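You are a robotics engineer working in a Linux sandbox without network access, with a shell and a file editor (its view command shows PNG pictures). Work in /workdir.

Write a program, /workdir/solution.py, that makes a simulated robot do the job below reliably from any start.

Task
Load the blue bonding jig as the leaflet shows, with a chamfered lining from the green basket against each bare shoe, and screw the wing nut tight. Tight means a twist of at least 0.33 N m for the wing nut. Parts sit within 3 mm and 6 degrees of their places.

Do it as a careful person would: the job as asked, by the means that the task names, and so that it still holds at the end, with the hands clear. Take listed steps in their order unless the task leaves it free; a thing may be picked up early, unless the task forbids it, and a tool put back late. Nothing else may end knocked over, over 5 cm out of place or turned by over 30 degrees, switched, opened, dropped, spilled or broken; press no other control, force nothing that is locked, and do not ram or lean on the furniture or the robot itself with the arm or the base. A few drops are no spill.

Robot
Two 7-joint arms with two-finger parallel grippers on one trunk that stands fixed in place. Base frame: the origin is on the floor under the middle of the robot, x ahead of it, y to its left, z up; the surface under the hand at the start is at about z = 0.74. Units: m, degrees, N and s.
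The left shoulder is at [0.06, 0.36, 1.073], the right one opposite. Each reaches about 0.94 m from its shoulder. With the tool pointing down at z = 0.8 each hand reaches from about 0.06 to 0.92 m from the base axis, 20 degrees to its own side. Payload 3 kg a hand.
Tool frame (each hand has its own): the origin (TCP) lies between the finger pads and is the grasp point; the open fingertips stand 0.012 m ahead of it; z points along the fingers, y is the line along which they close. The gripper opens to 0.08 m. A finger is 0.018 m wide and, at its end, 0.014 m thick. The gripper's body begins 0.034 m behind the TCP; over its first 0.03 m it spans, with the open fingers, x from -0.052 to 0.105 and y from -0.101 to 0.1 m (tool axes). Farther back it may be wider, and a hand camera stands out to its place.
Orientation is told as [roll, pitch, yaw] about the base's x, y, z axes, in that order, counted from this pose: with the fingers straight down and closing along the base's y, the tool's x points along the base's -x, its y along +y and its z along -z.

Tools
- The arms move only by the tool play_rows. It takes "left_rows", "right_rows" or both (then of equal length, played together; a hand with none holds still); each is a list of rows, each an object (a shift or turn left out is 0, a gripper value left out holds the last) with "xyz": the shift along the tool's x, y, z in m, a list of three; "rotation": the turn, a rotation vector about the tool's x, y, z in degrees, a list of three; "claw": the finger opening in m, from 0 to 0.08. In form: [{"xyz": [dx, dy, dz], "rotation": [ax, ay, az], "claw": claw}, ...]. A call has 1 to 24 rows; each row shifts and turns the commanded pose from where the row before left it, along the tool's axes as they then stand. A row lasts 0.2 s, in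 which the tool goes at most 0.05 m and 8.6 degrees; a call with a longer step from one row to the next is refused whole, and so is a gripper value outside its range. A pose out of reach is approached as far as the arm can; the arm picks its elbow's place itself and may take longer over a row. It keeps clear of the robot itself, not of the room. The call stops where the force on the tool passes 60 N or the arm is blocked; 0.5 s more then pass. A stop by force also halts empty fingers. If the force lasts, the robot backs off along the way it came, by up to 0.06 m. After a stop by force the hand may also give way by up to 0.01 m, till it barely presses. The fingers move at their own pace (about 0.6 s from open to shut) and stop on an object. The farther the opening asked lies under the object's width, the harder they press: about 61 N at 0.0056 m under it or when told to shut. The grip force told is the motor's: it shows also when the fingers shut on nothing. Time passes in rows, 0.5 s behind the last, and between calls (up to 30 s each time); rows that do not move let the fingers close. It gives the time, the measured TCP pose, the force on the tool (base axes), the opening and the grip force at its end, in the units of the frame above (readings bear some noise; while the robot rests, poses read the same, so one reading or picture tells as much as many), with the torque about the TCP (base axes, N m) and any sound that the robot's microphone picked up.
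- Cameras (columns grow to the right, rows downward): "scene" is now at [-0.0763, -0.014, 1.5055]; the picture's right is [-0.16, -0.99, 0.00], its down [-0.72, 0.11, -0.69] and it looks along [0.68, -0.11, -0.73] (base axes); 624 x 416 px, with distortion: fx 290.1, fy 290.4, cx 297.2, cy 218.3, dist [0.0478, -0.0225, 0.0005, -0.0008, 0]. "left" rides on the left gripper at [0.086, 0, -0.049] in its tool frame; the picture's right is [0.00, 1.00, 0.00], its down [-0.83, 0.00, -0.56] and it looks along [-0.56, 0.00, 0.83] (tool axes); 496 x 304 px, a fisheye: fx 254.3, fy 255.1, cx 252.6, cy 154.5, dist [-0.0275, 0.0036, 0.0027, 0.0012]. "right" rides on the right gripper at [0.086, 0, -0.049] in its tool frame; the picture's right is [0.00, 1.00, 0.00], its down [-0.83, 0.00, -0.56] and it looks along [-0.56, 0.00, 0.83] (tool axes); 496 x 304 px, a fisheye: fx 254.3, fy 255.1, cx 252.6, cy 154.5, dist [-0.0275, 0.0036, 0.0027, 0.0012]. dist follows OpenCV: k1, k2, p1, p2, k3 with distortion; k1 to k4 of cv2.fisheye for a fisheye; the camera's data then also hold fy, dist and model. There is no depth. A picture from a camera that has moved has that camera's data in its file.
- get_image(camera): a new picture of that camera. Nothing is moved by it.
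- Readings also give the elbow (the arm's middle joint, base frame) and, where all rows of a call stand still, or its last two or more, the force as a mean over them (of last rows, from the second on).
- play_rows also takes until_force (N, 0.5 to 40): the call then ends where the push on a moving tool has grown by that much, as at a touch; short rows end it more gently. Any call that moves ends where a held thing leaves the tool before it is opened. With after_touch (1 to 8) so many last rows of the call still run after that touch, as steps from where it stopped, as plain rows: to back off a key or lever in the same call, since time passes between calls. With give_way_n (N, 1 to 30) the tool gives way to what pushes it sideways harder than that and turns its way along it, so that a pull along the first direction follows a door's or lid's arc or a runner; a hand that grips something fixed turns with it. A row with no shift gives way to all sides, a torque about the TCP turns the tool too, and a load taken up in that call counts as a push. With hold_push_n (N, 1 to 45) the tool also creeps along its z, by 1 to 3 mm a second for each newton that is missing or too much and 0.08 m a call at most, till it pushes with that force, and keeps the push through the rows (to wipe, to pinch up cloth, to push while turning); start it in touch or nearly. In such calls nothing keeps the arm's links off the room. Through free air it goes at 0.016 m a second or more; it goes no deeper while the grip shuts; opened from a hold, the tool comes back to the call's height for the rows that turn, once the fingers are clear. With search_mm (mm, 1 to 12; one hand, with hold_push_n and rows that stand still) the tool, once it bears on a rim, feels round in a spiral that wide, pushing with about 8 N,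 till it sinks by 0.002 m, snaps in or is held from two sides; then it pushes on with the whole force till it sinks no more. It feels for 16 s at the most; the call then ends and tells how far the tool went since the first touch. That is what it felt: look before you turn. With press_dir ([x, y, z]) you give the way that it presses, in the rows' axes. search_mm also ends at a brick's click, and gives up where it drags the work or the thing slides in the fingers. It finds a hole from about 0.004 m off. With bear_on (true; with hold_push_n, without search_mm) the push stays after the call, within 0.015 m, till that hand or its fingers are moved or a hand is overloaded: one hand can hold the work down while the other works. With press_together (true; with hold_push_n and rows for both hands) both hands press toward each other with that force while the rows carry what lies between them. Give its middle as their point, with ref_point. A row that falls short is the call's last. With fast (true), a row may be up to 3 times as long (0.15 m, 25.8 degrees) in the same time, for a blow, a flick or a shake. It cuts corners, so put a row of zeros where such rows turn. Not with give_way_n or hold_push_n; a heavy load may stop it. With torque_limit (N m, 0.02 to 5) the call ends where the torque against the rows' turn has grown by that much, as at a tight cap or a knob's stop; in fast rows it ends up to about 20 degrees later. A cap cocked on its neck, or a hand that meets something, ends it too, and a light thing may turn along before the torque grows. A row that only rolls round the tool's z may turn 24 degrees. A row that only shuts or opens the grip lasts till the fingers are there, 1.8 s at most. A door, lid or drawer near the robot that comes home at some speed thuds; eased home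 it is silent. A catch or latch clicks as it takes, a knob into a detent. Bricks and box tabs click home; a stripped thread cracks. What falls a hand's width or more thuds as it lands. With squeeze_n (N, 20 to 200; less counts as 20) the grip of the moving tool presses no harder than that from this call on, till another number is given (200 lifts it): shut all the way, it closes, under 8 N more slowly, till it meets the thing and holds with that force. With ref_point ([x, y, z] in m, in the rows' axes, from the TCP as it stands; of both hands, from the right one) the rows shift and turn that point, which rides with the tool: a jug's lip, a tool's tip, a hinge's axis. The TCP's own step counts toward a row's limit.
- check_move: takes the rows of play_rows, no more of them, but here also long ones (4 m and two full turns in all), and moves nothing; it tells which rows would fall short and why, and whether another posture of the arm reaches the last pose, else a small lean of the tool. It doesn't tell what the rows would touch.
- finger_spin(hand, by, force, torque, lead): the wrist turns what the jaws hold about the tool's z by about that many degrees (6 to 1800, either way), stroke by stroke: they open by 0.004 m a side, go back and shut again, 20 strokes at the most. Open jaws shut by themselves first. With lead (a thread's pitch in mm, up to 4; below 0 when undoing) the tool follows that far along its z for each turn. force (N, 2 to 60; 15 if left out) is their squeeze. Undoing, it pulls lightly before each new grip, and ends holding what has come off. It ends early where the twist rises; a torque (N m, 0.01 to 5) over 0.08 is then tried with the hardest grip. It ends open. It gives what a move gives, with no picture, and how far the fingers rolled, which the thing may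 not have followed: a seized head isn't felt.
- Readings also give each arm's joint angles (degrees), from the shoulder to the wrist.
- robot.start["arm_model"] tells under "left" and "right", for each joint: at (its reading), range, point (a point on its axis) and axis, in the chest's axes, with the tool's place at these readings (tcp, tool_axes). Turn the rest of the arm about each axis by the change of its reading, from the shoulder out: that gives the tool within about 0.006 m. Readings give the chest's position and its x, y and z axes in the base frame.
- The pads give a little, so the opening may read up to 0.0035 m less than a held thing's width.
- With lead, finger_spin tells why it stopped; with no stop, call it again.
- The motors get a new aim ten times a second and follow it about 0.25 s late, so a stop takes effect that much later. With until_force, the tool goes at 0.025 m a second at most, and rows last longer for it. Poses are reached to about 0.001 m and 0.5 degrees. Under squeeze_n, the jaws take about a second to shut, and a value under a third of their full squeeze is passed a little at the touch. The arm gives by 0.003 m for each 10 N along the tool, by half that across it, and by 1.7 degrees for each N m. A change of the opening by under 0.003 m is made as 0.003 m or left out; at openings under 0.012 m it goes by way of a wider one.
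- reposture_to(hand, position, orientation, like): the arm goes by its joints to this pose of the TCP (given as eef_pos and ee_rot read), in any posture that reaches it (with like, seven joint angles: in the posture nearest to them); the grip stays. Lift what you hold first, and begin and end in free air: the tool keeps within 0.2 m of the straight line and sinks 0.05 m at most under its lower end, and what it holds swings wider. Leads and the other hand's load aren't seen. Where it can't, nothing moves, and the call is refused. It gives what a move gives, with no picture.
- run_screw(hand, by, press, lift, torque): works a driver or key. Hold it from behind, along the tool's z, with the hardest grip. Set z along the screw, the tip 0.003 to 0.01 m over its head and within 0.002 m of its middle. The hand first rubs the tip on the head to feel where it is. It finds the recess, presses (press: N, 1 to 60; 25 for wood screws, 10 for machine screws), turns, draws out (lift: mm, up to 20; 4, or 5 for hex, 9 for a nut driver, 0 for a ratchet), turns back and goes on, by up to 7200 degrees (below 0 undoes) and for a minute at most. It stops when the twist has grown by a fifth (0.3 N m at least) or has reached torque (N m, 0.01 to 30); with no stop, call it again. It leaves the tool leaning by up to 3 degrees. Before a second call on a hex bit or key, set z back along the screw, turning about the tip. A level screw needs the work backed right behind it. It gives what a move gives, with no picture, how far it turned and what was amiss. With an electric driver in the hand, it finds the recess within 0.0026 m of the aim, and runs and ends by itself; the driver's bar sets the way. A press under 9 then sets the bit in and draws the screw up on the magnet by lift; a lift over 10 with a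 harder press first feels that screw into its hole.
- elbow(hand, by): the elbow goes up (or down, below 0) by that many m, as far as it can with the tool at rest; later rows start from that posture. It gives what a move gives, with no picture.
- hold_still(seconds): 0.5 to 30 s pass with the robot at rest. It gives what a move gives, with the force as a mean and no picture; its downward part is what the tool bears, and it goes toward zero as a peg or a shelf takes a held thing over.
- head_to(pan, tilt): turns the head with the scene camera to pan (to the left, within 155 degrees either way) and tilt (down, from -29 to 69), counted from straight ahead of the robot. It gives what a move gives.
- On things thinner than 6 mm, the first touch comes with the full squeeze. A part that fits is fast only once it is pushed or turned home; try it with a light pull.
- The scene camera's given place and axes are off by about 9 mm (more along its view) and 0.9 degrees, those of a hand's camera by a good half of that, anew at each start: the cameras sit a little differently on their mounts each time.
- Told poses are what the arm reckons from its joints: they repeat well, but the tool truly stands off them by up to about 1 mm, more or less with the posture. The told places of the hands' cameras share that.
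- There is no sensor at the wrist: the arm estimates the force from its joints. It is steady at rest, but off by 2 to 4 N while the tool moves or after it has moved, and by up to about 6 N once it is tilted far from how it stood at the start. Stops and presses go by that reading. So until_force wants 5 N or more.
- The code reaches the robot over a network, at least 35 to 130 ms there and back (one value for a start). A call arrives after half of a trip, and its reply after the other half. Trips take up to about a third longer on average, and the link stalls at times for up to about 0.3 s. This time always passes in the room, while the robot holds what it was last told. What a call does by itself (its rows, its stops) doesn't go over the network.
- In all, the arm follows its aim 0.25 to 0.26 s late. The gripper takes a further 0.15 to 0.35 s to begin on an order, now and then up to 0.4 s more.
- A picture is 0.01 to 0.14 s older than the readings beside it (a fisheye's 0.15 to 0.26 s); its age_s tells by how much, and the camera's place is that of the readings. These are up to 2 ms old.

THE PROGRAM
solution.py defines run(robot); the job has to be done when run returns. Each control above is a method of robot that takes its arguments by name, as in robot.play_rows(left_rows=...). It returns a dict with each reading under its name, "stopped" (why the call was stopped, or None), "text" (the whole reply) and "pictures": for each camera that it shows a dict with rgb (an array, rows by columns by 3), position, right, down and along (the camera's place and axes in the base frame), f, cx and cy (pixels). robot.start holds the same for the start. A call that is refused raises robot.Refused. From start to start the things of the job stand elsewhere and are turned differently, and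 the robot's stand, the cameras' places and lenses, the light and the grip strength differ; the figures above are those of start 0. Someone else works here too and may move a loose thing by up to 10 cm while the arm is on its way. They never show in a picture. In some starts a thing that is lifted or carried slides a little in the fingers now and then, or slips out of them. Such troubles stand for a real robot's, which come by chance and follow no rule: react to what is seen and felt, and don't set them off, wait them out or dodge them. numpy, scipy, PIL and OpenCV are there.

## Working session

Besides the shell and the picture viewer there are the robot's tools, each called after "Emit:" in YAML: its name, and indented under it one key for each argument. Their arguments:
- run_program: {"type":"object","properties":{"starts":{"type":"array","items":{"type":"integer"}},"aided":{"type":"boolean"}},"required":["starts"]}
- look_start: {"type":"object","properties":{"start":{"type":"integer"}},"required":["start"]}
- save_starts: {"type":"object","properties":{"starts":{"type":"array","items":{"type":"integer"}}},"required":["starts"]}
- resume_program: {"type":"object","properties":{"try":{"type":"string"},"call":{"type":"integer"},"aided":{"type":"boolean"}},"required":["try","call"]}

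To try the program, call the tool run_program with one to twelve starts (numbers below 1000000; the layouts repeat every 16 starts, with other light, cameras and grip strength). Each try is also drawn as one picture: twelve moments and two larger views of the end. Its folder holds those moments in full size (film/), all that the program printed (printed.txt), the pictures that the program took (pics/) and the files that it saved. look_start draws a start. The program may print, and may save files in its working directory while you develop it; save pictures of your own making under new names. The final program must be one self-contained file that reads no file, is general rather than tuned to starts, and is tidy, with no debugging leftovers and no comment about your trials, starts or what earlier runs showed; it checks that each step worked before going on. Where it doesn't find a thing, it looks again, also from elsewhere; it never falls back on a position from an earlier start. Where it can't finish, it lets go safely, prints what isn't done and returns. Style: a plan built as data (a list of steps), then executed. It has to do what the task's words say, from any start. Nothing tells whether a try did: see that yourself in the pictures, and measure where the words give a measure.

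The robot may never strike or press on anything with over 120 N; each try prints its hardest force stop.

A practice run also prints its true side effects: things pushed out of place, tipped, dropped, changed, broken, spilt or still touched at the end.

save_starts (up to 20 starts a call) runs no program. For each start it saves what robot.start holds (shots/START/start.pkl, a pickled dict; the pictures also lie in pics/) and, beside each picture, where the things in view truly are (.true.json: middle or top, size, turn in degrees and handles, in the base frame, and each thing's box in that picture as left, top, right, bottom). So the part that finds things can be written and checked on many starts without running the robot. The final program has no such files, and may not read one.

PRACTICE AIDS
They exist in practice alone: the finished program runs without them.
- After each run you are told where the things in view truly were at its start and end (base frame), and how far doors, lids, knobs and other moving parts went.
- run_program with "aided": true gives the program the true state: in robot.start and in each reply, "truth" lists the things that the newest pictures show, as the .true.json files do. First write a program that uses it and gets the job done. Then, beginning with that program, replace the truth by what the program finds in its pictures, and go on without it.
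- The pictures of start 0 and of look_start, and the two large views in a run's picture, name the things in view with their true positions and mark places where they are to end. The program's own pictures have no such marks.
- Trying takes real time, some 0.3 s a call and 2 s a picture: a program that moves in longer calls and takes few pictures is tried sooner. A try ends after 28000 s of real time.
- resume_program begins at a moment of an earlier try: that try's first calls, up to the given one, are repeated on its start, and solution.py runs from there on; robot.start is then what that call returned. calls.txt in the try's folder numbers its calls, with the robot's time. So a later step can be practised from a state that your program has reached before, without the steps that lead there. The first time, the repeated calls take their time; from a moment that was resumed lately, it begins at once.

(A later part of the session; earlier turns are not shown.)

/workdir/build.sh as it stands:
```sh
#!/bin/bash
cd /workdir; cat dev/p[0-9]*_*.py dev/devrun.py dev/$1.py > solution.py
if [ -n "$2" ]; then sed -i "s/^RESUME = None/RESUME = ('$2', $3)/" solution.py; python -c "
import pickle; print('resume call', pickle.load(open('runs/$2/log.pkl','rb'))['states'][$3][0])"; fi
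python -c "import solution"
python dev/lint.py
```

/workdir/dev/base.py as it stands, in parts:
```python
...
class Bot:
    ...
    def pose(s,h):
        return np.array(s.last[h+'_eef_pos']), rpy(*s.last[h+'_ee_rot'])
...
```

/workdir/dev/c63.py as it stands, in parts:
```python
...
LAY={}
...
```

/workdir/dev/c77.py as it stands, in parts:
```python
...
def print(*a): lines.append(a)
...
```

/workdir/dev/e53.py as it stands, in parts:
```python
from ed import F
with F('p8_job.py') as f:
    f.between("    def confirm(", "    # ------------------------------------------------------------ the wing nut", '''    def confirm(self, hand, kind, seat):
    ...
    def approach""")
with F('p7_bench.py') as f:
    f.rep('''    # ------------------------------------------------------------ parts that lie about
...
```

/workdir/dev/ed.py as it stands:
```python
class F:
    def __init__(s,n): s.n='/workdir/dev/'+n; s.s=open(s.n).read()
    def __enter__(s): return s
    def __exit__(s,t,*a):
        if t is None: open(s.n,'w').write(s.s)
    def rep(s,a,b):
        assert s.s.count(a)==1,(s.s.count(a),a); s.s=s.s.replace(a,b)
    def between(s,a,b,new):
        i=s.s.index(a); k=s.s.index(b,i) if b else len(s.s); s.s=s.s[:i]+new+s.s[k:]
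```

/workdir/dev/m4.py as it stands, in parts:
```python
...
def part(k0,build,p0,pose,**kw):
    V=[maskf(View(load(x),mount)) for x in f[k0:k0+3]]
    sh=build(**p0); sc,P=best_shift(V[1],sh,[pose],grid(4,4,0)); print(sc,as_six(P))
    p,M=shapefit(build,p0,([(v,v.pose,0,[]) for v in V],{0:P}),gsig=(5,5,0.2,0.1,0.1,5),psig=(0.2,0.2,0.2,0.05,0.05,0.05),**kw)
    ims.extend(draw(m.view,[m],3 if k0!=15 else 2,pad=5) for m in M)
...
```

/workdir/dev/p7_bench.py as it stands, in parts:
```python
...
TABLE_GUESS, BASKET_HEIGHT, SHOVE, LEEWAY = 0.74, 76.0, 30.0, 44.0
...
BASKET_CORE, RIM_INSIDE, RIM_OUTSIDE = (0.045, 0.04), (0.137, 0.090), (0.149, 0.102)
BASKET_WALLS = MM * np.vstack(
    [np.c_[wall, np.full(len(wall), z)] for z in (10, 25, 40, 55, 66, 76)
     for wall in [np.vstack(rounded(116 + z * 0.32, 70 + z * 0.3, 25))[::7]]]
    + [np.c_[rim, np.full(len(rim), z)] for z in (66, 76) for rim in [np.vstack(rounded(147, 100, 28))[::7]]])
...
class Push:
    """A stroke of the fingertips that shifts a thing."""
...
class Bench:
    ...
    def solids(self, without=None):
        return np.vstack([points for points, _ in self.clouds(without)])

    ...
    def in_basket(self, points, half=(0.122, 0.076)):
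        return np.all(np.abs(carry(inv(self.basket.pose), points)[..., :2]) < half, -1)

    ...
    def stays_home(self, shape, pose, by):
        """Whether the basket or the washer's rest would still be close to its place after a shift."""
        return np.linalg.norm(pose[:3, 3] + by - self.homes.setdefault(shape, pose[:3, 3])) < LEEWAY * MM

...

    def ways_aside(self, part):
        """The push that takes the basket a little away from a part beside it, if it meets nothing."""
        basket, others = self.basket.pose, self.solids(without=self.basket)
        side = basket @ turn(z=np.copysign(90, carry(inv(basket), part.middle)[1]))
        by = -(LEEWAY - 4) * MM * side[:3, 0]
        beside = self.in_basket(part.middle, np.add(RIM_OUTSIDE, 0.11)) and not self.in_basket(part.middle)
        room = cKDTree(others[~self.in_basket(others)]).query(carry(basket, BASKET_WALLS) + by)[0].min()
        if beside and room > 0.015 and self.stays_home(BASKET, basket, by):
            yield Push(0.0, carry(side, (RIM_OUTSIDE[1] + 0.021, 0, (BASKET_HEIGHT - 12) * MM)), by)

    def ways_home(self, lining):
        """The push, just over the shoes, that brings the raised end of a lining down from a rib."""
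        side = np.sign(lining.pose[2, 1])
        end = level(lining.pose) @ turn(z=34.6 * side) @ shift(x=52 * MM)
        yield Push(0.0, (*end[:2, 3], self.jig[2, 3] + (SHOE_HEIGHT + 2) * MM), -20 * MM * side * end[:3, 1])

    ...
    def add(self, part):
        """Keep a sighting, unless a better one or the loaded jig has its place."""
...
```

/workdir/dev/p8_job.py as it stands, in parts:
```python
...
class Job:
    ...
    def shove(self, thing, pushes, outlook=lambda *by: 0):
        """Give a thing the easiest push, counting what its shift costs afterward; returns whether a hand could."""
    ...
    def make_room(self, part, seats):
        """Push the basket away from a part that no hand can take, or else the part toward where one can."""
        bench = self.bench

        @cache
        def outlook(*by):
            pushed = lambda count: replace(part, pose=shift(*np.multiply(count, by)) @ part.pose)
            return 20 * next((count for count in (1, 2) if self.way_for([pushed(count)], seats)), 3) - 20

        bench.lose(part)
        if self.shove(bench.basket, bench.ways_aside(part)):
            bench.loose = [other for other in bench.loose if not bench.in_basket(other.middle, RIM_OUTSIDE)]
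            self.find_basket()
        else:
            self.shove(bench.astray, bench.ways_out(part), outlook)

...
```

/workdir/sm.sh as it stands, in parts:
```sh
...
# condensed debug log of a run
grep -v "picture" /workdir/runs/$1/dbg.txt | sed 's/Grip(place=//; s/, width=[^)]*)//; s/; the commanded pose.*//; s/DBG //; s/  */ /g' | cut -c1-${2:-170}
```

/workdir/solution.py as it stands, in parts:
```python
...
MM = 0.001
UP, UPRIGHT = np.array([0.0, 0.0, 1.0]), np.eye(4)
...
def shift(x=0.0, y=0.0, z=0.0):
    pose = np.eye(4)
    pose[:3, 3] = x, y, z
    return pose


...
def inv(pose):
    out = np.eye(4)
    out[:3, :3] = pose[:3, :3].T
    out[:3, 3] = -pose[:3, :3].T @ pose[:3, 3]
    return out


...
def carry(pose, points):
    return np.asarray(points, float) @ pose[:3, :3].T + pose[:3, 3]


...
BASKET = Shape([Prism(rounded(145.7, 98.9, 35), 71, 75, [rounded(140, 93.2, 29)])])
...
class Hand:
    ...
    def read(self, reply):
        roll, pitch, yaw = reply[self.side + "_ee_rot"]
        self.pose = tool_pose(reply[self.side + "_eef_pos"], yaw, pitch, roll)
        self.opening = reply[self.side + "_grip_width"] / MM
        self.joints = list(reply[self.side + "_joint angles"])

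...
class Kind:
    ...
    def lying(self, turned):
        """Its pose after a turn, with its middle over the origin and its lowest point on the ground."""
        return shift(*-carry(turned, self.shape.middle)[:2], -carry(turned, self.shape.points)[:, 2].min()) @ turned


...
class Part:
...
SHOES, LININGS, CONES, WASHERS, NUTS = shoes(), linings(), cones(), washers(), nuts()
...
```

```bash
cd /workdir/dev && python - <<'E'
from ed import F
with F('p7_bench.py') as f:
    f.between("    def ways_aside(self, part):","    def ways_home(",'''    def basket_ways(self, part):
        """The push that takes the basket away from a part beside it or else back to its place, if it meets nothing."""
        basket, others = self.basket.pose, self.solids(without=self.basket)
        if self.in_basket(part.middle):
            by = carry(inv(basket), self.homes.get(BASKET, basket[:3, 3]))
            by[abs(by) < max(*abs(by), 0.018)] = 0
        else:
            beside = self.in_basket(part.middle, np.add(RIM_OUTSIDE, 0.11))
            by = np.array([0, -beside * np.copysign(LEEWAY - 4, carry(inv(basket), part.middle)[1]), 0]) * MM
        place = carry(basket, (*-np.sign(by[:2]) * np.add(RIM_OUTSIDE, 0.021), (BASKET_HEIGHT - 12) * MM))
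        by = basket[:3, :3] @ by
        room = cKDTree(others[~self.in_basket(others)]).query(carry(basket, BASKET_WALLS) + by)[0].min()
        if by.any() and room > 0.008 and self.stays_home(BASKET, basket, by):
            yield Push(0.0, place, by)

''')
    f.rep("-beside * np.copysign(LEEWAY - 4, carry(inv(basket), part.middle)[1])","beside * np.copysign(LEEWAY - 4, -carry(inv(basket), part.middle)[1])")
with F('p8_job.py') as f:
    f.rep("bench.ways_aside(part)","bench.basket_ways(part)")
    f.rep('"""Push the basket away from a part that no hand can take, or else the part toward where one can."""','"""For a part that no hand can take, shift the basket, or else push the part toward where a hand can."""')
E
cat > c83.py <<'E'
exec(open('c63.py').read().split("def sample")[0])
for l,n in sorted(LAY.items()):
    j=Run(n).job(7); b=j.bench; home=b.basket.pose; s=f'{l} '
    b.loose=[p for p in b.loose if p.kind is not LININGS]; b.homes[BASKET]=home[:3,3]
    o=b.solids(without=b.basket); s+='room %.0f '%(cKDTree(o).query(carry(home,BASKET_WALLS))[0].min()/MM)
    j.make_stroke=lambda *a:None
    for d in ((30,5),(-30,5),(5,25),(3,3)):
        b.basket.pose=home@shift(d[0]*MM,d[1]*MM); p=Part(LININGS,b.basket.pose@LININGS.lying(UPRIGHT))
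        w=list(b.basket_ways(p)); s+=f'{d}:{len(w)}{"+" if j.shove(b.basket,w) else "-"} '
    print(s,flush=True)
E
export OMP_NUM_THREADS=1 OPENBLAS_NUM_THREADS=1; python c83.py; cd ..; ./build.sh t3 059_start108 8; sed -i 's/^        if first == 99.*/        job.bench.homes[BASKET] = old["states"][3][1]["basket"][1][:3, 3]/' solution.py; wc -l runs/059_start108/calls.txt
```

```text
0 room 71 (30, 5):1+ (-30, 5):1+ (5, 25):1+ (3, 3):0- 
1 room 58 (30, 5):1+ (-30, 5):1+ (5, 25):1+ (3, 3):0- 
2 room 30 (30, 5):1+ (-30, 5):1+ (5, 25):1+ (3, 3):0- 
3 room 40 (30, 5):1+ (-30, 5):1+ (5, 25):1+ (3, 3):0- 
4 room 27 (30, 5):1+ (-30, 5):1+ (5, 25):1+ (3, 3):0- 
5 room 19 (30, 5):1+ (-30, 5):1+ (5, 25):1+ (3, 3):0- 
6 room 77 (30, 5):1+ (-30, 5):1+ (5, 25):1+ (3, 3):0- 
7 room 58 (30, 5):1+ (-30, 5):1+ (5, 25):1+ (3, 3):0- 
8 room 62 (30, 5):1+ (-30, 5):1+ (5, 25):1+ (3, 3):0- 
9 room 55 (30, 5):1+ (-30, 5):1+ (5, 25):1+ (3, 3):0- 
10 room 63 (30, 5):1+ (-30, 5):1+ (5, 25):1+ (3, 3):0- 
11 room 61 (30, 5):1+ (-30, 5):1+ (5, 25):1+ (3, 3):0- 
12 room 63 (30, 5):1+ (-30, 5):1+ (5, 25):1+ (3, 3):0- 
13 room 76 (30, 5):1+ (-30, 5):1+ (5, 25):1+ (3, 3):0- 
14 room 72 (30, 5):1+ (-30, 5):1+ (5, 25):1+ (3, 3):0- 
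15 room 74 (30, 5):1+ (-30, 5):1+ (5, 25):1+ (3, 3):0- 
resume call 686
unused {'WING'}
937 runs/059_start108/calls.txt
```

Emit:
resume_program:
  try: "059_start108"
  call: 686

```text
start 108: the program ran to its end; ended at 2652 s after 335 calls; force stops 0; side effects: none; picture: runs/060_start108/film.png
truly, at the start (base frame, m): clamp ring middle [0.849, -0.159, 0.747], turned 142.0 degrees; spreader cone middle [0.823, 0.045, 0.753], turned 136.0 degrees; chamfered lining middle [0.486, 0.118, 0.753], turned 23.0 degrees; bare clutch shoe middle [0.679, -0.168, 0.75], turned 91.0 degrees; chamfered lining middle [0.53, 0.153, 0.753], turned 30.0 degrees; bare clutch shoe middle [0.658, -0.273, 0.75], turned 21.0 degrees; chamfered lining middle [0.583, 0.171, 0.753], turned 37.0 degrees; bare clutch shoe middle [0.772, -0.363, 0.75], turned 130.0 degrees; thick washer middle [0.542, -0.077, 0.754], turned 156.0 degrees; wing nut middle [0.799, -0.052, 0.751], turned -91.0 degrees; green basket middle [0.534, 0.15, 0.778], turned 29.0 degrees; washer rest middle [0.542, -0.077, 0.746], turned -24.0 degrees
truly, at the end (base frame, m): clamp ring middle [0.655, -0.041, 0.761], turned 121.0 degrees; spreader cone middle [0.654, -0.041, 0.774], turned -170.0 degrees; chamfered lining middle [0.648, 0.005, 0.764], turned 98.0 degrees; bare clutch shoe middle [0.649, -0.01, 0.764], turned 100.0 degrees; chamfered lining middle [0.62, -0.071, 0.764], turned -140.0 degrees; bare clutch shoe middle [0.685, -0.052, 0.764], turned -20.0 degrees; chamfered lining middle [0.7, -0.057, 0.764], turned -19.0 degrees; bare clutch shoe middle [0.63, -0.062, 0.764], turned -141.0 degrees; thick washer middle [0.655, -0.041, 0.789], turned 179.0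 degrees; wing nut middle [0.655, -0.041, 0.802], turned -17.0 degrees; door middle [0.491, 0.98, 0.999], turned to 0.0 degrees (shut 0.0, open 100.0); door lever middle [0.675, 0.758, 1.021], turned to -0.0 degrees (shut 0.0, open 40.0)
truly, parts that move: door turns from 0 (shut) to 100 (open) degrees: 0 at the start, 0 to 0 on the way, 0 at the end; door lever turns from 0 (shut) to 40 (open) degrees: -0 at the start, -0 to -0 on the way, -0 at the end; brown mailer left inner wall turns from 90 (shut) to 0 (open) degrees: 0 at the start, 0 to 0 on the way, 0 at the end; brown mailer left wall top turns from 90 (shut) to 0 (open) degrees: 0 at the start, 0 to 0 on the way, 0 at the end; brown mailer left back ear turns from 90 (shut) to 0 (open) degrees: 0 at the start, 0 to 0 on the way, 0 at the end; brown mailer left front ear turns from 90 (shut) to 0 (open) degrees: -0 at the start, -0 to -0 on the way, -0 at the end; brown mailer left outer wall turns from 90 (shut) to 0 (open) degrees: 0 at the start, 0 to 0 on the way, 0 at the end
Trouble: no hand can bring the lining to its seat.
Trouble: no hand can bring the lining to its seat.
ALL DONE
```

```bash
cd /workdir; cp bak/final1.py solution.py; grep "basket\|shove\|fallen" runs/060_start108/dbg.txt | sed 's/  */ /g; s/; .*//; s/DBG //' | cut -c1-75; for s in 106 107 108 110; do echo "--$s"; grep "shove \|DBG basket" runs/059_start$s/dbg.txt | sed 's/  */ /g; s/DBG //' | awk '/^shove/{s=$4" "$5$6$7$8$9$10$11$12$13; print "   before",b; p=1; next} {b=$4" "$5" "$6; if(p) print s,"after",b; p=0}' | paste - - | cut -c1-120; done
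```

```text
basket 2 1.59 [505.97 133.32] 28.73720516307809 [-0.13 -0.78 0.19 -0. 0. -0
fallen 1.78 [570. 163. 748.] 90
shove basket left False [27.63 15.15 -0. ] [0. 0.] [356.91 51.59 815.09] (-
shoved [-0.45 0.84 -1.49] [-1.5 -0.5 1.2] 0.0
basket 2 1.59 [530.71 146.79] 28.85181226119318 [-0.4 0.03 -0.12 -0. 0. -0.
basket 2 1.52 [530.55 146.64] 28.847519958419763 [-0.69 -0.25 -0.09 -0. 0. 
fallen 1.79 [595. 177. 748.] 90
shove lining left False [-26.28 -14.47 0. ] [0. 0.] [621.31 192.56 762.07] 
shoved [ 0.57 -0.56 0.63] [2.7 0.9 0.2] 0.0
basket 2 1.6 [530.96 147.13] 28.99874444428558 [-0.14 -0.17 -0.01 -0. -0. 0
fallen 1.78 [582. 159. 748.] 89
basket 2 1.7 [549.28 134.64] 23.84783612123212 [-0.14 -0.62 -0.48 -0. 0. -0
fallen 1.66 [ 759. -174. 745.] 89
basket 2 1.37 [549.26 137.12] 21.608961394469762 [ 1.73 2.22 -0.4 -0. 0. 0.
fallen 1.85 [ 762. -168. 748.] 0
fallen 1.75 [ 760. -162. 750.] 1
--106
--107
   before [425.4 166.9] 36.283753424775234	True [24.217.80.][28.62.][353.9101.4773.1] after [428.7 170.6] 36.39526065824
   before [428.7 170.6] 36.39526065824609	False [12.27.50.][0.0.][369.678.7761.7] after [428. 171.7] 37.32705214924646
   before [428. 171.7] 37.32705214924646	True [23.918.20.][44.78.][370.7114.4774.3] after [439.7 180.6] 36.4155801925593
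--108
   before [533.2 149.6] 29.243554988794415	True [-30.0.40.][20.54.][609.5123.7778. after [509.1 147.9] 25.98224888834421
   before [509.4 148.3] 25.952744004628016	False [-24.916.80.][0.0.][585.5118.5762.5] after [509.8 147.7] 25.84062756352
   before [510.1 147.7] 25.838757226363295	True [-16.8-24.80.][36.70.][582.8206.4780.9] after [504.4 134.7] 25.327063126
--110
   before [504.6 222.2] 1.3280011350276495	True [25.615.60.][4.38.][400.4198.1 after [508.8 228.9] -0.5599704780001209
   before [508.8 228.9] -0.5599704780001209	False [15.325.80.][0.0.][414.1185.6771.6] after [508.8 228.6] -0.74507794078
   before [511.9 227.3] 179.39829400803944	True [25.8-15.30.][28.62.][418.4248.9 after [519.9 220.7] 0.06746762139541652
   before [521.5 218.5] 2.4186747548666636	False [26.6-13.90.][0.0.][417.8257.6 after [521.7 220.4] 0.5050588061076077
   before [521.7 220.4] 0.5050588061076077	False [30.0.30.][0.0.][446.7220.763.9] after [521.6 220.7] 0.3130606134286735
```

```bash
cd /workdir && ls && ls dev bak && cat final.sh && wc -l dev/p[0-9]*_*.py
```

```text
bak
build.sh
dev
final.sh
pics
runs
shots
sm.sh
solution.py
start0
tr.sh
v
bak:
a
b
c
d
e
f
final1.py
g
h

dev:
base.py
c1.py
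c10.py
c11.py
c12.py
c13.py
c14.py
c15.py
c16.py
c17.py
c18.py
c19.py
c2.py
c20.py
c21.py
c22.py
c23.py
c24.py
c25.py
c26.py
c27.py
c28.py
c29.py
c3.py
c30.py
c31.py
c32.py
c33.py
c34.py
c35.py
c36.py
c37.py
c38.py
c4.py
c40.py
c41.py
c42.py
c43.py
c44.py
c45.py
c46.py
c5.py
c50.py
c51.py
c52.py
c53.py
c54.py
c55.py
c56.py
c6.py
c60.py
c61.py
c62.py
c63.py
c64.py
c65.py
c66.py
c67.py
c68.py
c69.py
c7.py
c70.py
c71.py
c72.py
c73.py
c74.py
c75.py
c76.py
c77.py
c78.py
c79.py
c8.py
c80.py
c81.py
c82.py
c83.py
c9.py
cases
cs.py
d1.py
d2.py
d3.py
d4.py
d5.py
d6.py
data.py
devrun.py
dv.py
e1.py
e30.py
e31.py
e32.py
e33.py
e34.py
e35.py
e36.py
e37.py
e38.py
e39.py
e47.py
e48.py
e49.py
e50.py
e51.py
e52.py
e53.py
ed.py
hues.pkl
io_.py
joints.npy
lg.py
lint.py
m1.py
m2.py
m3.py
m4.py
m5.py
m6.py
mont.py
o1.txt
o2.txt
p0_doc.py
p1_geom.py
p2_models.py
p3_vision.py
p4_find.py
p5_hand.py
p6_kinds.py
p7_bench.py
p8_job.py
p9_run.py
pp.py
replay.py
scenes.pkl
sh.py
shapefit.py
t1.py
t11.py
t12.py
t13.py
t14.py
t15.py
t16.py
t17.py
t2.py
t3.py
t4.py
t5.py
t6.py
t7.py
t8.py
t9.py
#!/bin/bash
cd /workdir; cat dev/p[0-9]*_*.py | grep -v 'print("DBG' > solution.py
python -c "import solution"; python dev/lint.py; wc solution.py; awk 'length>120' solution.py | wc -l
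     8 dev/p0_doc.py
   218 dev/p1_geom.py
    36 dev/p2_models.py
   214 dev/p3_vision.py
   234 dev/p4_find.py
   229 dev/p5_hand.py
   216 dev/p6_kinds.py
   419 dev/p7_bench.py
   660 dev/p8_job.py
     9 dev/p9_run.py
  2243 total
```

```bash
cd /workdir && export OMP_NUM_THREADS=1 OPENBLAS_NUM_THREADS=1 && mkdir -p bak/i && cp dev/p[0-9]*_*.py bak/i && ./final.sh && grep -n DBG solution.py; cp solution.py bak/final2.py; cat dev/p0_doc.py dev/p1_geom.py dev/p2_models.py dev/p3_vision.py
```

```text
unused {'WING'}
  2223  14274 117078 solution.py
0
"""Load the bonding jig: three shoes, the clamp ring, three linings, the spreader cone, the washer and the wing nut.

PLAN lists the steps and Job carries them out. Things are found by laying the edges of solid models on the edges in the
hand cameras' pictures. A part is looked at again before the grip, measured in the fingers, and checked on its seat;
one that has moved or fallen is searched for and taken anew.

Poses and points are in metres in the base frame; dimensions, margins and short ways are in mm; angles in degrees.
"""
import itertools
from contextlib import suppress
from dataclasses import dataclass, replace
from functools import cache

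import cv2
import numpy as np
from scipy.ndimage import maximum_filter, uniform_filter1d
from scipy.optimize import least_squares
from scipy.spatial import cKDTree
from scipy.spatial.transform import Rotation

MM = 0.001
UP, UPRIGHT = np.array([0.0, 0.0, 1.0]), np.eye(4)


# ---------------------------------------------------------------- poses (4 x 4 matrices)

def shift(x=0.0, y=0.0, z=0.0):
    pose = np.eye(4)
    pose[:3, 3] = x, y, z
    return pose


def turn(x=0.0, y=0.0, z=0.0):
    """A turn by a rotation vector in degrees."""
    pose = np.eye(4)
    pose[:3, :3] = Rotation.from_rotvec([x, y, z], degrees=True).as_matrix()
    return pose


def nudge(six):
    """A shift (mm) followed by a turn (degrees)."""
    return shift(*np.multiply(six[:3], MM)) @ turn(*six[3:])


def as_six(pose):
    return np.r_[pose[:3, 3] / MM, Rotation.from_matrix(pose[:3, :3]).as_rotvec(degrees=True)]


def inv(pose):
    out = np.eye(4)
    out[:3, :3] = pose[:3, :3].T
    out[:3, 3] = -pose[:3, :3].T @ pose[:3, 3]
    return out


def about(point, motion):
    """A motion given in the base's axes, made about a point."""
    return shift(*point) @ motion @ shift(*-np.asarray(point))


def carry(pose, points):
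    return np.asarray(points, float) @ pose[:3, :3].T + pose[:3, 3]


def heading(pose):
    return np.degrees(np.arctan2(pose[1, 0], pose[0, 0]))


def lean(pose):
    """The angle between a pose's z and the vertical."""
    return np.degrees(np.arccos(np.clip(pose[2, 2], -1, 1)))


def wrap(angle, period=360.0):
    return (angle + period / 2) % period - period / 2


def polar(radius, angle):
    angle = np.radians(angle)
    return np.stack([radius * np.cos(angle), radius * np.sin(angle)], -1)


# ---------------------------------------------------------------- solids (dimensions in mm)

EDGE_STEP = 0.8


def along(start, end):
    """Evenly spaced points on a straight edge, and their tangents."""
    start, end = np.asarray(start, float), np.asarray(end, float)
    length = np.linalg.norm(end - start)
    count = max(2, int(length / EDGE_STEP))
    part = (np.arange(count)[:, None] + 0.5) / count
    return start + part * (end - start), np.tile((end - start) / length, (count, 1))


def arc(radius, first=0.0, last=360.0, centre=(0.0, 0.0)):
    count = max(8, int(np.radians(abs(last - first)) * radius / EDGE_STEP))
    return polar(radius, np.linspace(first, last, count + 1)) + centre


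def line(start, end):
    count = max(2, int(np.linalg.norm(np.subtract(end, start)) / EDGE_STEP))
    return np.linspace(start, end, count + 1)


def at_height(curve, height):
    """A flat curve as an edge at a height: its points and tangents."""
    tangents = np.gradient(curve, axis=0)
    tangents /= np.linalg.norm(tangents, axis=1)[:, None]
    return np.c_[curve, np.full(len(curve), height)], np.c_[tangents, np.zeros(len(curve))]


class Region:
    """A flat area with a quick inside test; it is a little lean, so that no edge hides itself."""
    CELL = 0.1

    def __init__(self, outlines):
        self.origin = np.min(outlines[0], 0) - 1.0
        size = ((np.max(outlines[0], 0) + 1.0 - self.origin) / self.CELL).astype(int)
        cells = np.zeros(size[::-1], np.uint8)
        cv2.fillPoly(cells, [np.round((o - self.origin) / self.CELL).astype(np.int32) for o in outlines], 1)
        self.cells = cv2.erode(cells, cv2.getStructuringElement(cv2.MORPH_ELLIPSE, (7, 7))) > 0

    def holds(self, u, v):
        col = np.clip((u - self.origin[0]) / self.CELL + 0.5, 0, self.cells.shape[1] - 1).astype(int)
        row = np.clip((v - self.origin[1]) / self.CELL + 0.5, 0, self.cells.shape[0] - 1).astype(int)
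        return self.cells[row, col]


class Prism:
    """A closed chain of curves drawn out along z, with holes given as chains."""

    def __init__(self, chain, low, high, holes=(), place=np.eye(4)):
        self.chain, self.low, self.high, self.place = chain, low, high, place
        self.holes = [np.vstack([curve[:-1] for curve in hole]) for hole in holes]
        self.region = Region([np.vstack(chain)] + self.holes)

    def holds(self, points):
        x, y, z = np.moveaxis(points, -1, 0)
        return self.region.holds(x, y) & (z > self.low + 0.25) & (z < self.high - 0.25)

    def edges(self, eye):
        found = [at_height(c, z) for z in (self.high, self.low) for c in self.chain + self.holes]
        for curve in self.chain:
            step, ray = np.diff(curve, axis=0), curve[:-1] - eye[:2]
            facing = np.sign(step[:, 0] * ray[:, 1] - step[:, 1] * ray[:, 0])
            for corner in [curve[0], *curve[1:-1][facing[1:] * facing[:-1] < 0]]:
                found.append(along([*corner, self.low], [*corner, self.high]))
        return found


class Lathe:
    """A closed profile of (radius, height) turned about z."""

    def __init__(self, profile, place=np.eye(4)):
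        self.profile, self.place = np.array(profile, float), place
        self.region = Region([np.where(self.profile[:, :1] > 0, self.profile, self.profile - [2, 0])])

    def holds(self, points):
        return self.region.holds(np.hypot(points[..., 0], points[..., 1]), points[..., 2])

    def edges(self, eye):
        found = [at_height(arc(r), z) for r, z in self.profile if r > 0]
        bearing, away = np.degrees(np.arctan2(eye[1], eye[0])), np.hypot(*eye[:2])
        for (r0, z0), (r1, z1) in zip(self.profile, self.profile[1:]):
            if min(r0, r1) > 0 and abs(z1 - z0) > 3:
                at_eye = r0 + (r1 - r0) * (eye[2] - z0) / (z1 - z0)
                if abs(at_eye) < away:
                    spread = np.degrees(np.arccos(at_eye / away))
                    for side in (bearing - spread, bearing + spread):
                        found.append(along([*polar(r0, side), z0], [*polar(r1, side), z1]))
        return found


class Shape:
    """Solids and painted lines that make up one thing; points go in and out in metres."""

    def __init__(self, solids, marks=()):
        self.solids, self.marks = solids, list(marks)
        self.points = self.edges(np.array([0.3, 0.2, 0.5]))[0]
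        self.box = np.array([self.points.min(0) - MM, self.points.max(0) + MM])
        self.middle = self.box.mean(0)
        cells = np.stack(np.meshgrid(*(np.arange(a, b, 2.5 * MM) for a, b in self.box.T)), -1).reshape(-1, 3)
        cells = cells[self.holds(cells)]
        skin = [~self.holds(cells + 2.5 * MM * way) for way in np.vstack([np.eye(3), -np.eye(3)])]
        self.cloud = np.vstack([self.points[::2], cells[np.any(skin, 0)][::3]])

    def holds(self, points):
        inside = np.all((points > self.box[0]) & (points < self.box[1]), -1)
        near = points[inside] / MM
        inside[inside] = np.any([s.holds(carry(inv(s.place), near)) for s in self.solids], 0)
        return inside

    def edges(self, eye):
        """Points on the creases and outlines seen from eye, their tangents, and each one's curve."""
        found = list(self.marks)
        for solid in self.solids:
            found += [(carry(solid.place, p), t @ solid.place[:3, :3].T)
                      for p, t in solid.edges(carry(inv(solid.place), eye / MM))]
        curve = np.concatenate([np.full(len(p), i) for i, (p, _) in enumerate(found)])
        return np.vstack([p for p, _ in found]) * MM, np.vstack([t for _, t in found]), curve


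def polygon(corners):
    return [line(a, b) for a, b in zip(corners, [*corners[1:], corners[0]])]


def block(x, y, z, place=np.eye(4)):
    return Prism(polygon([(x[0], y[0]), (x[1], y[0]), (x[1], y[1]), (x[0], y[1])]), *z, place=place)


def sector(inner, outer, half):
    return [arc(outer, -half, half), line(polar(outer, half), polar(inner, half)),
            arc(inner, half, -half), line(polar(inner, -half), polar(outer, -half))]


def rounded(half_x, half_y, radius):
    """The chain round a rectangle with round corners."""
    corners = [arc(radius, 90 * i, 90 * i + 90, (sx * (half_x - radius), sy * (half_y - radius)))
               for i, (sx, sy) in enumerate([(1, 1), (-1, 1), (-1, -1), (1, -1)])]
    return [c for a, b in zip(corners, corners[1:] + corners[:1]) for c in (a, line(a[-1], b[0]))]


def peg(radius, height, taper, tip, at=(0.0, 0.0)):
    return Lathe([(0, 0), (radius, 0), (radius, height - taper), (tip, height), (0, height)], shift(*at))


# ---------------------------------------------------------------- the things of the job

PLATE, PLATE_THICK, STUD_HEIGHT, SHOE_HEIGHT = 74.0, 13.0, 51.2, 19.5
STATIONS = (60.0, 180.0, 300.0)
PIN_CIRCLE, BUSH_ANGLE, HOLE_ANGLE = 38.25, -40.0, 30.0

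JIG = Shape(
    [block((-PLATE, PLATE), (-PLATE, PLATE), (-PLATE_THICK, 0)), peg(4.9, STUD_HEIGHT, 1.2, 3.9)]
    + [peg(3.77, 16.1, 3.0, 2.5, polar(PIN_CIRCLE, a + BUSH_ANGLE)) for a in STATIONS]
    + [peg(3.7, 12.3, 2.5, 2.5, polar(PIN_CIRCLE, a + HOLE_ANGLE)) for a in STATIONS]
    + [Prism(sector(49.7, 54.1, 22.8), 0, 4.8, place=turn(z=a - 60)) for a in STATIONS]
    + [Prism(sector(49.8, 53.1, 21.3), 4.8, 8.0, place=turn(z=a - 60)) for a in STATIONS]
    + [Lathe([(0, 0), (5.2, 0), (5.2, 3.2), (0, 3.2)], shift(x, y)) for x in (-65, 65) for y in (-65, 65)])
BUSH, HOLE = polar(PIN_CIRCLE, BUSH_ANGLE), polar(PIN_CIRCLE, HOLE_ANGLE)
SHOE = Shape([Prism(sector(26.0, 48.6, 51.5), 0, SHOE_HEIGHT, [[arc(4.25, centre=BUSH)], [arc(4.42, centre=HOLE)]])],
             [at_height(arc(6.06, centre=BUSH), SHOE_HEIGHT)])
RING = Shape([Lathe([(54.7, 0), (60.4, 0), (60.4, 13.5), (55.1, 13.5)])])
LINING = Shape([Prism([arc(54.2, -29.3, 29.3), line(polar(54.2, 29.3), polar(51.8, 34.6)),
                       line(polar(51.8, 34.6), polar(50, 34.6)), arc(50, 34.6, -34.6),
                       line(polar(50, -34.6), polar(51.8, -34.6)), line(polar(51.8, -34.6), polar(54.2, -29.3))],
                      0, 19.2)])
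CONE = Shape([Lathe([(5.4, 0), (19.8, 0), (25.0, 13.0), (28.7, 13.0), (28.7, 16.0), (14.9, 17.0), (14.9, 25.9),
                     (5.4, 25.9)])])
WASHER = Shape([Lathe([(5.4, 0), (14.9, 0), (14.9, 3.5), (5.4, 3.5)])])
WING = polygon([(9, 1.4), (17, 4.1), (24.3, 13), (24.3, 19), (21.5, 22.2), (16.6, 22.2), (9, 11)])
NUT = Shape([Lathe([(5.2, 0), (10.3, 0), (10.3, 10.3), (5.2, 10.3)])]
            + [Prism(WING, -1.9, 1.9, place=turn(z=a) @ turn(x=90)) for a in (0, 180)])
REST = Shape([block((-21.6, 21.6), (-21.8, 21.8), (0, 3.2)), block((-21.6, 21.6), (-7.2, 7.2), (3.2, 11.5))])
BASKET = Shape([Prism(rounded(145.7, 98.9, 35), 71, 75, [rounded(140, 93.2, 29)])])

FINGER = Shape([Prism(polygon([(-0.4, 10.4), (-0.4, -4.8), (7.65, -4.8), (18.3, -21.6), (12.1, -21.6), (12.1, -36),
                               (25.9, -36), (25.9, -20.85), (13.8, -3.0), (13.8, 10.4)]), -8.45, 8.45,
                      place=turn(z=90) @ turn(x=90))],
               [along((x, 8.9, -4.8), (x, 8.9, 10.4)) for x in (-8.45, 8.45)])


# ---------------------------------------------------------------- pictures

class View:
    """A picture with its camera; mount corrects the camera's told pose."""

    def __init__(self, picture, mount=np.eye(4)):
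        self.rgb = np.asarray(picture["rgb"], np.float32)
        axes = np.array([picture[k] for k in ("right", "down", "along")], float).T
        self.told = shift(*picture["position"])
        self.told[:3, :3] = Rotation.from_matrix(axes).as_matrix()
        self.pose = self.told @ mount
        self.focal = np.array([picture["f"], picture.get("fy", picture["f"])], float)
        self.centre = np.array([picture["cx"], picture["cy"]], float)
        self.dist = np.array(picture.get("dist", np.zeros(5)), float)
        self.fisheye = picture.get("model") == "fisheye"
        self.usable = np.ones(self.rgb.shape[:2], np.uint8)
        self.usable[:3] = self.usable[-3:] = self.usable[:, :3] = self.usable[:, -3:] = 0
        if self.fisheye:
            rows, cols = np.indices(self.usable.shape)
            self.usable[np.hypot(cols - self.centre[0], rows - self.centre[1]) > 0.95 * self.focal[0]] = 0
        self.fingers, self.fields = [], {}

    def pixels(self, points):
        """Where points given in the camera's frame show in the picture."""
        x, y, z = np.moveaxis(points, -1, 0)
        if self.fisheye:
            off = np.hypot(x, y) + 1e-12
            angle = np.arctan2(off, z)
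            scale = angle * np.polyval([*self.dist[3::-1], 1], angle ** 2) / off
            flat = np.stack([x * scale, y * scale], -1)
        else:
            k1, k2, p1, p2, k3 = self.dist
            x, y = x / np.maximum(z, 1e-6), y / np.maximum(z, 1e-6)
            r2 = np.minimum(x * x + y * y, 2.0)
            scale = np.polyval([k3, k2, k1, 1], r2)
            flat = np.stack([x * scale + 2 * p1 * x * y + p2 * (r2 + 2 * x * x),
                             y * scale + 2 * p2 * x * y + p1 * (r2 + 2 * y * y)], -1)
        return np.clip(flat * self.focal + self.centre, -9999, 9999)

    def project(self, points):
        return self.pixels(carry(inv(self.pose), points))

    def sample(self, pixels, image=None, method=cv2.INTER_CUBIC):
        image = self.rgb if image is None else image
        grid = pixels.astype(np.float32).reshape(len(pixels), -1, 2)
        return cv2.remap(image, grid, None, method).reshape(pixels.shape[:-1] + image.shape[2:])

    def shows(self, pixels):
        return self.sample(pixels, self.usable, cv2.INTER_NEAREST) > 0

    def edges(self, blur):
        if blur not in self.fields:
            self.fields[blur] = edge_field(self.rgb, blur) * self.usable[..., None]
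        return self.fields[blur]

    def neutral(self):
        """The colour that grey has in this picture, going by the black and white of the fingers."""
        pixels = self.project(np.vstack([carry(pose, shape.cloud) for shape, pose in self.fingers]))
        seen = self.sample(pixels[self.shows(pixels)])
        seen = np.maximum(seen[seen.max(1) < 240], 0) + 4
        return 100 * np.median(seen / seen.mean(1)[:, None], 0)

    def shows_well(self, point):
        """Whether a point is near and in the middle part of the picture, clear of the fingers."""
        across, down = self.project(point[None])[0] - self.centre
        return abs(across) < 170 and -115 < down < 55 and np.linalg.norm(point - self.pose[:3, 3]) < 0.35


SIGHT_STEPS = np.r_[np.arange(0.6, 8, 0.6), np.arange(8, 110, 1.5)] * MM


def in_sight(points, eye, bodies):
    """Which points no body (shape, pose) hides from the eye."""
    clear = np.ones(len(points), bool)
    for shape, pose in bodies:
        starts = carry(inv(pose), points)
        rays = carry(inv(pose), eye) - starts
        rays = rays / np.linalg.norm(rays, axis=1)[:, None] + 1e-12
        planes = (shape.box[:, None] - starts) / rays
        entry, leave = np.maximum(planes.min(0).max(1), 0), planes.max(0).min(1)
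        test = clear & (entry < leave)
        path = starts[test, None] + rays[test, None] * (entry[test, None] + SIGHT_STEPS)[..., None]
        clear[test] = ~shape.holds(path).any(1)
    return clear


class Match:
    """The edges that a shape should show in a view, each paired with the edge found nearest to it."""
    PITCH = 0.5

    def __init__(self, view, camera, shape, pose, others, reach):
        self.view = view
        to_camera = inv(camera) @ pose
        points, tangents, curve = shape.edges(inv(to_camera)[:3, 3])
        pixels = view.pixels(carry(to_camera, points))
        keep = view.shows(pixels)
        keep[keep] = in_sight(carry(pose, points[keep]), camera[:3, 3], [(shape, pose), *others])
        self.points, self.tangents, self.curve, pixels = points[keep], tangents[keep], curve[keep], pixels[keep]
        self.count = len(pixels)
        if self.count < 5:
            self.normals, self.targets = np.zeros((self.count, 2)), pixels
            self.weights = self.strength = self.offsets = np.zeros(self.count)
            return
        run = view.pixels(carry(to_camera, self.points + self.tangents * EDGE_STEP * MM)) - pixels
        length = np.linalg.norm(run, axis=1) + 1e-9
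        self.normals = np.c_[-run[:, 1], run[:, 0]] / length[:, None]
        self.offsets, self.strength = self.search(pixels, reach)
        self.targets = pixels + self.normals * self.offsets[:, None]
        self.weights = np.clip((self.strength - 1.5) / 6, 0, 1) * np.sqrt(np.minimum(length, 2.0) / 2)
        self.weights *= np.where(self.crowded(pixels), 0.25, 1.0)

    def search(self, pixels, reach):
        """Across each edge point: the offset and strength of the best change of colour."""
        steps = np.arange(-reach - 1.5, reach + 1.6, self.PITCH)
        probes = pixels[:, None] + self.normals[:, None] * steps[:, None]
        profiles = self.view.sample(probes)
        breaks = np.flatnonzero((np.diff(self.curve) != 0) | (np.linalg.norm(np.diff(pixels, axis=0), axis=1) > 6))
        profiles = np.vstack([uniform_filter1d(p, 5, 0, mode="nearest") for p in np.split(profiles, breaks + 1)])
        change = np.linalg.norm(profiles[:, 4:] + profiles[:, 3:-1] - profiles[:, 1:-3] - profiles[:, :-4], axis=2) / 3
        steps = steps[3:-3]
        left, mid, right = change[:, :-2], change[:, 1:-1], change[:, 2:]
        peaks = np.where((mid >= left) & (mid >= right) & self.view.shows(probes[:, 3:-3]), mid, 0)
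        best = np.arange(len(pixels)), np.argmax(np.minimum(peaks, 25) * np.exp(-(steps / reach) ** 2), 1)
        fine = 0.5 * (left[best] - right[best]) / np.minimum(left[best] - 2 * mid[best] + right[best], -1e-6)
        return steps[best[1]] + np.clip(fine, -1, 1) * self.PITCH, peaks[best]

    def crowded(self, pixels):
        """Edge points that have another edge running close beside them."""
        a, b = cKDTree(pixels).query_pairs(2.5, output_type="ndarray").T
        beside = (self.curve[a] != self.curve[b]) & (np.abs(np.sum(self.normals[a] * self.normals[b], 1)) > 0.7)
        flags = np.zeros(len(pixels), bool)
        flags[a[beside]] = flags[b[beside]] = True
        return flags

    def errors(self, camera, pose):
        pixels = self.view.pixels(carry(inv(camera) @ pose, self.points))
        return np.sum((pixels - self.targets) * self.normals, 1)

    def support(self):
        """The share of the expected edge points that the picture bears out."""
        return float(np.mean((np.abs(self.offsets) < 1.0) & (self.strength > 3.5))) if self.count >= 5 else 0.0


def fit_edges(sightings, spread, reaches):
    """Find the unknowns x (0 expected, spread each) that lay the models' edges on the pictures'.

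    sightings(x) lists (view, camera pose, shape, pose, other bodies). Returns x and the last matches.
    """
    spread = np.array(spread, float)
    x = np.zeros(len(spread))
    for reach in reaches:
        matches = [Match(*sighting, reach) for sighting in sightings(x)]
        for _ in range(3):
            errors = lambda y: np.concatenate([m.errors(s[1], s[3]) for m, s in zip(matches, sightings(y))])
            now = errors(x)
            slopes = np.stack([errors(x + 0.01 * step) - now for step in np.eye(len(x))], 1) / 0.01
            weights = np.concatenate([m.weights for m in matches]) ** 2 / (1 + (now / (0.3 * reach)) ** 2) ** 2
            normal = slopes.T @ (slopes * weights[:, None]) + np.diag(spread ** -2)
            x = x - np.linalg.solve(normal, slopes.T @ (weights * now) + x / spread ** 2)
    return x, [Match(*sighting, 2.0) for sighting in sightings(x)]


def edge_field(rgb, blur, faint=2.5):
    """Per pixel the edge's doubled direction as a vector: long at a clear edge, short at a faint one."""
    smooth = cv2.GaussianBlur(rgb, (0, 0), 0.8)
    gx, gy = (cv2.Sobel(smooth, cv2.CV_32F, *order, scale=0.125) for order in ((1, 0), (0, 1)))
    field = np.dstack([(gx * gx - gy * gy).sum(2), 2 * (gx * gy).sum(2)])
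    return cv2.GaussianBlur(field / ((gx * gx + gy * gy).sum(2) + faint ** 2)[..., None], (0, 0), blur)


def doubled_normal(run):
    """The doubled direction, as in edge_field, of edges that run along these picture vectors."""
    angle = 2 * np.arctan2(run[..., 0], -run[..., 1])
    return np.stack([np.cos(angle), np.sin(angle)], -1)


def expected_edges(view, shape, pose, others, most=200):
    """Some points on the edges that a view should show of a shape, and their doubled directions there."""
    eye = view.pose[:3, 3]
    points, tangents, _ = shape.edges(carry(inv(pose), eye))
    points, tangents = carry(pose, points[::2]), tangents[::2] @ pose[:3, :3].T
    keep = in_sight(points, eye, [(shape, pose), *others]) & view.shows(view.project(points))
    keep = np.flatnonzero(keep)[::1 + keep.sum() // most]
    return points[keep], doubled_normal(view.project(points[keep] + tangents[keep] * MM) - view.project(points[keep]))


def best_shift(views, shape, poses, shifts, others=(), blur=1.0):
    """Try each pose at each shift (base frame); return the best score and pose."""
    best = -1.0, poses[0]
    for pose in poses:
        scores, count = np.zeros(len(shifts)), 0
        for view in views:
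            points, wanted = expected_edges(view, shape, pose, [*others, *view.fingers])
            if len(points) >= 8:
                found = view.sample(view.project(points + shifts[:, None]), view.edges(blur), cv2.INTER_LINEAR)
                scores, count = scores + np.einsum("spk,pk->s", found, wanted), count + len(points)
        if count and scores.max() / count > best[0]:
            best = scores.max() / count, shift(*shifts[scores.argmax()]) @ pose
    return best


def best_turn(views, shape, pose, steps, shifts, others):
    """For each of the steps (degrees), turn and shift a pose the way that fits best."""
    for step in steps:
        poses = [pose @ about(shape.middle, turn(*step * axis)) for axis in (np.zeros(3), *np.eye(3), *-np.eye(3))]
        pose = best_shift(views, shape, poses, shifts, others)[1]
    return pose


def grid(*spans, step=1.0):
    """All shifts (m) within these spans (mm) along x, y and z."""
    return np.array(list(itertools.product(*(np.arange(-s, s + step / 2, step) for s in spans)))) * MM
```

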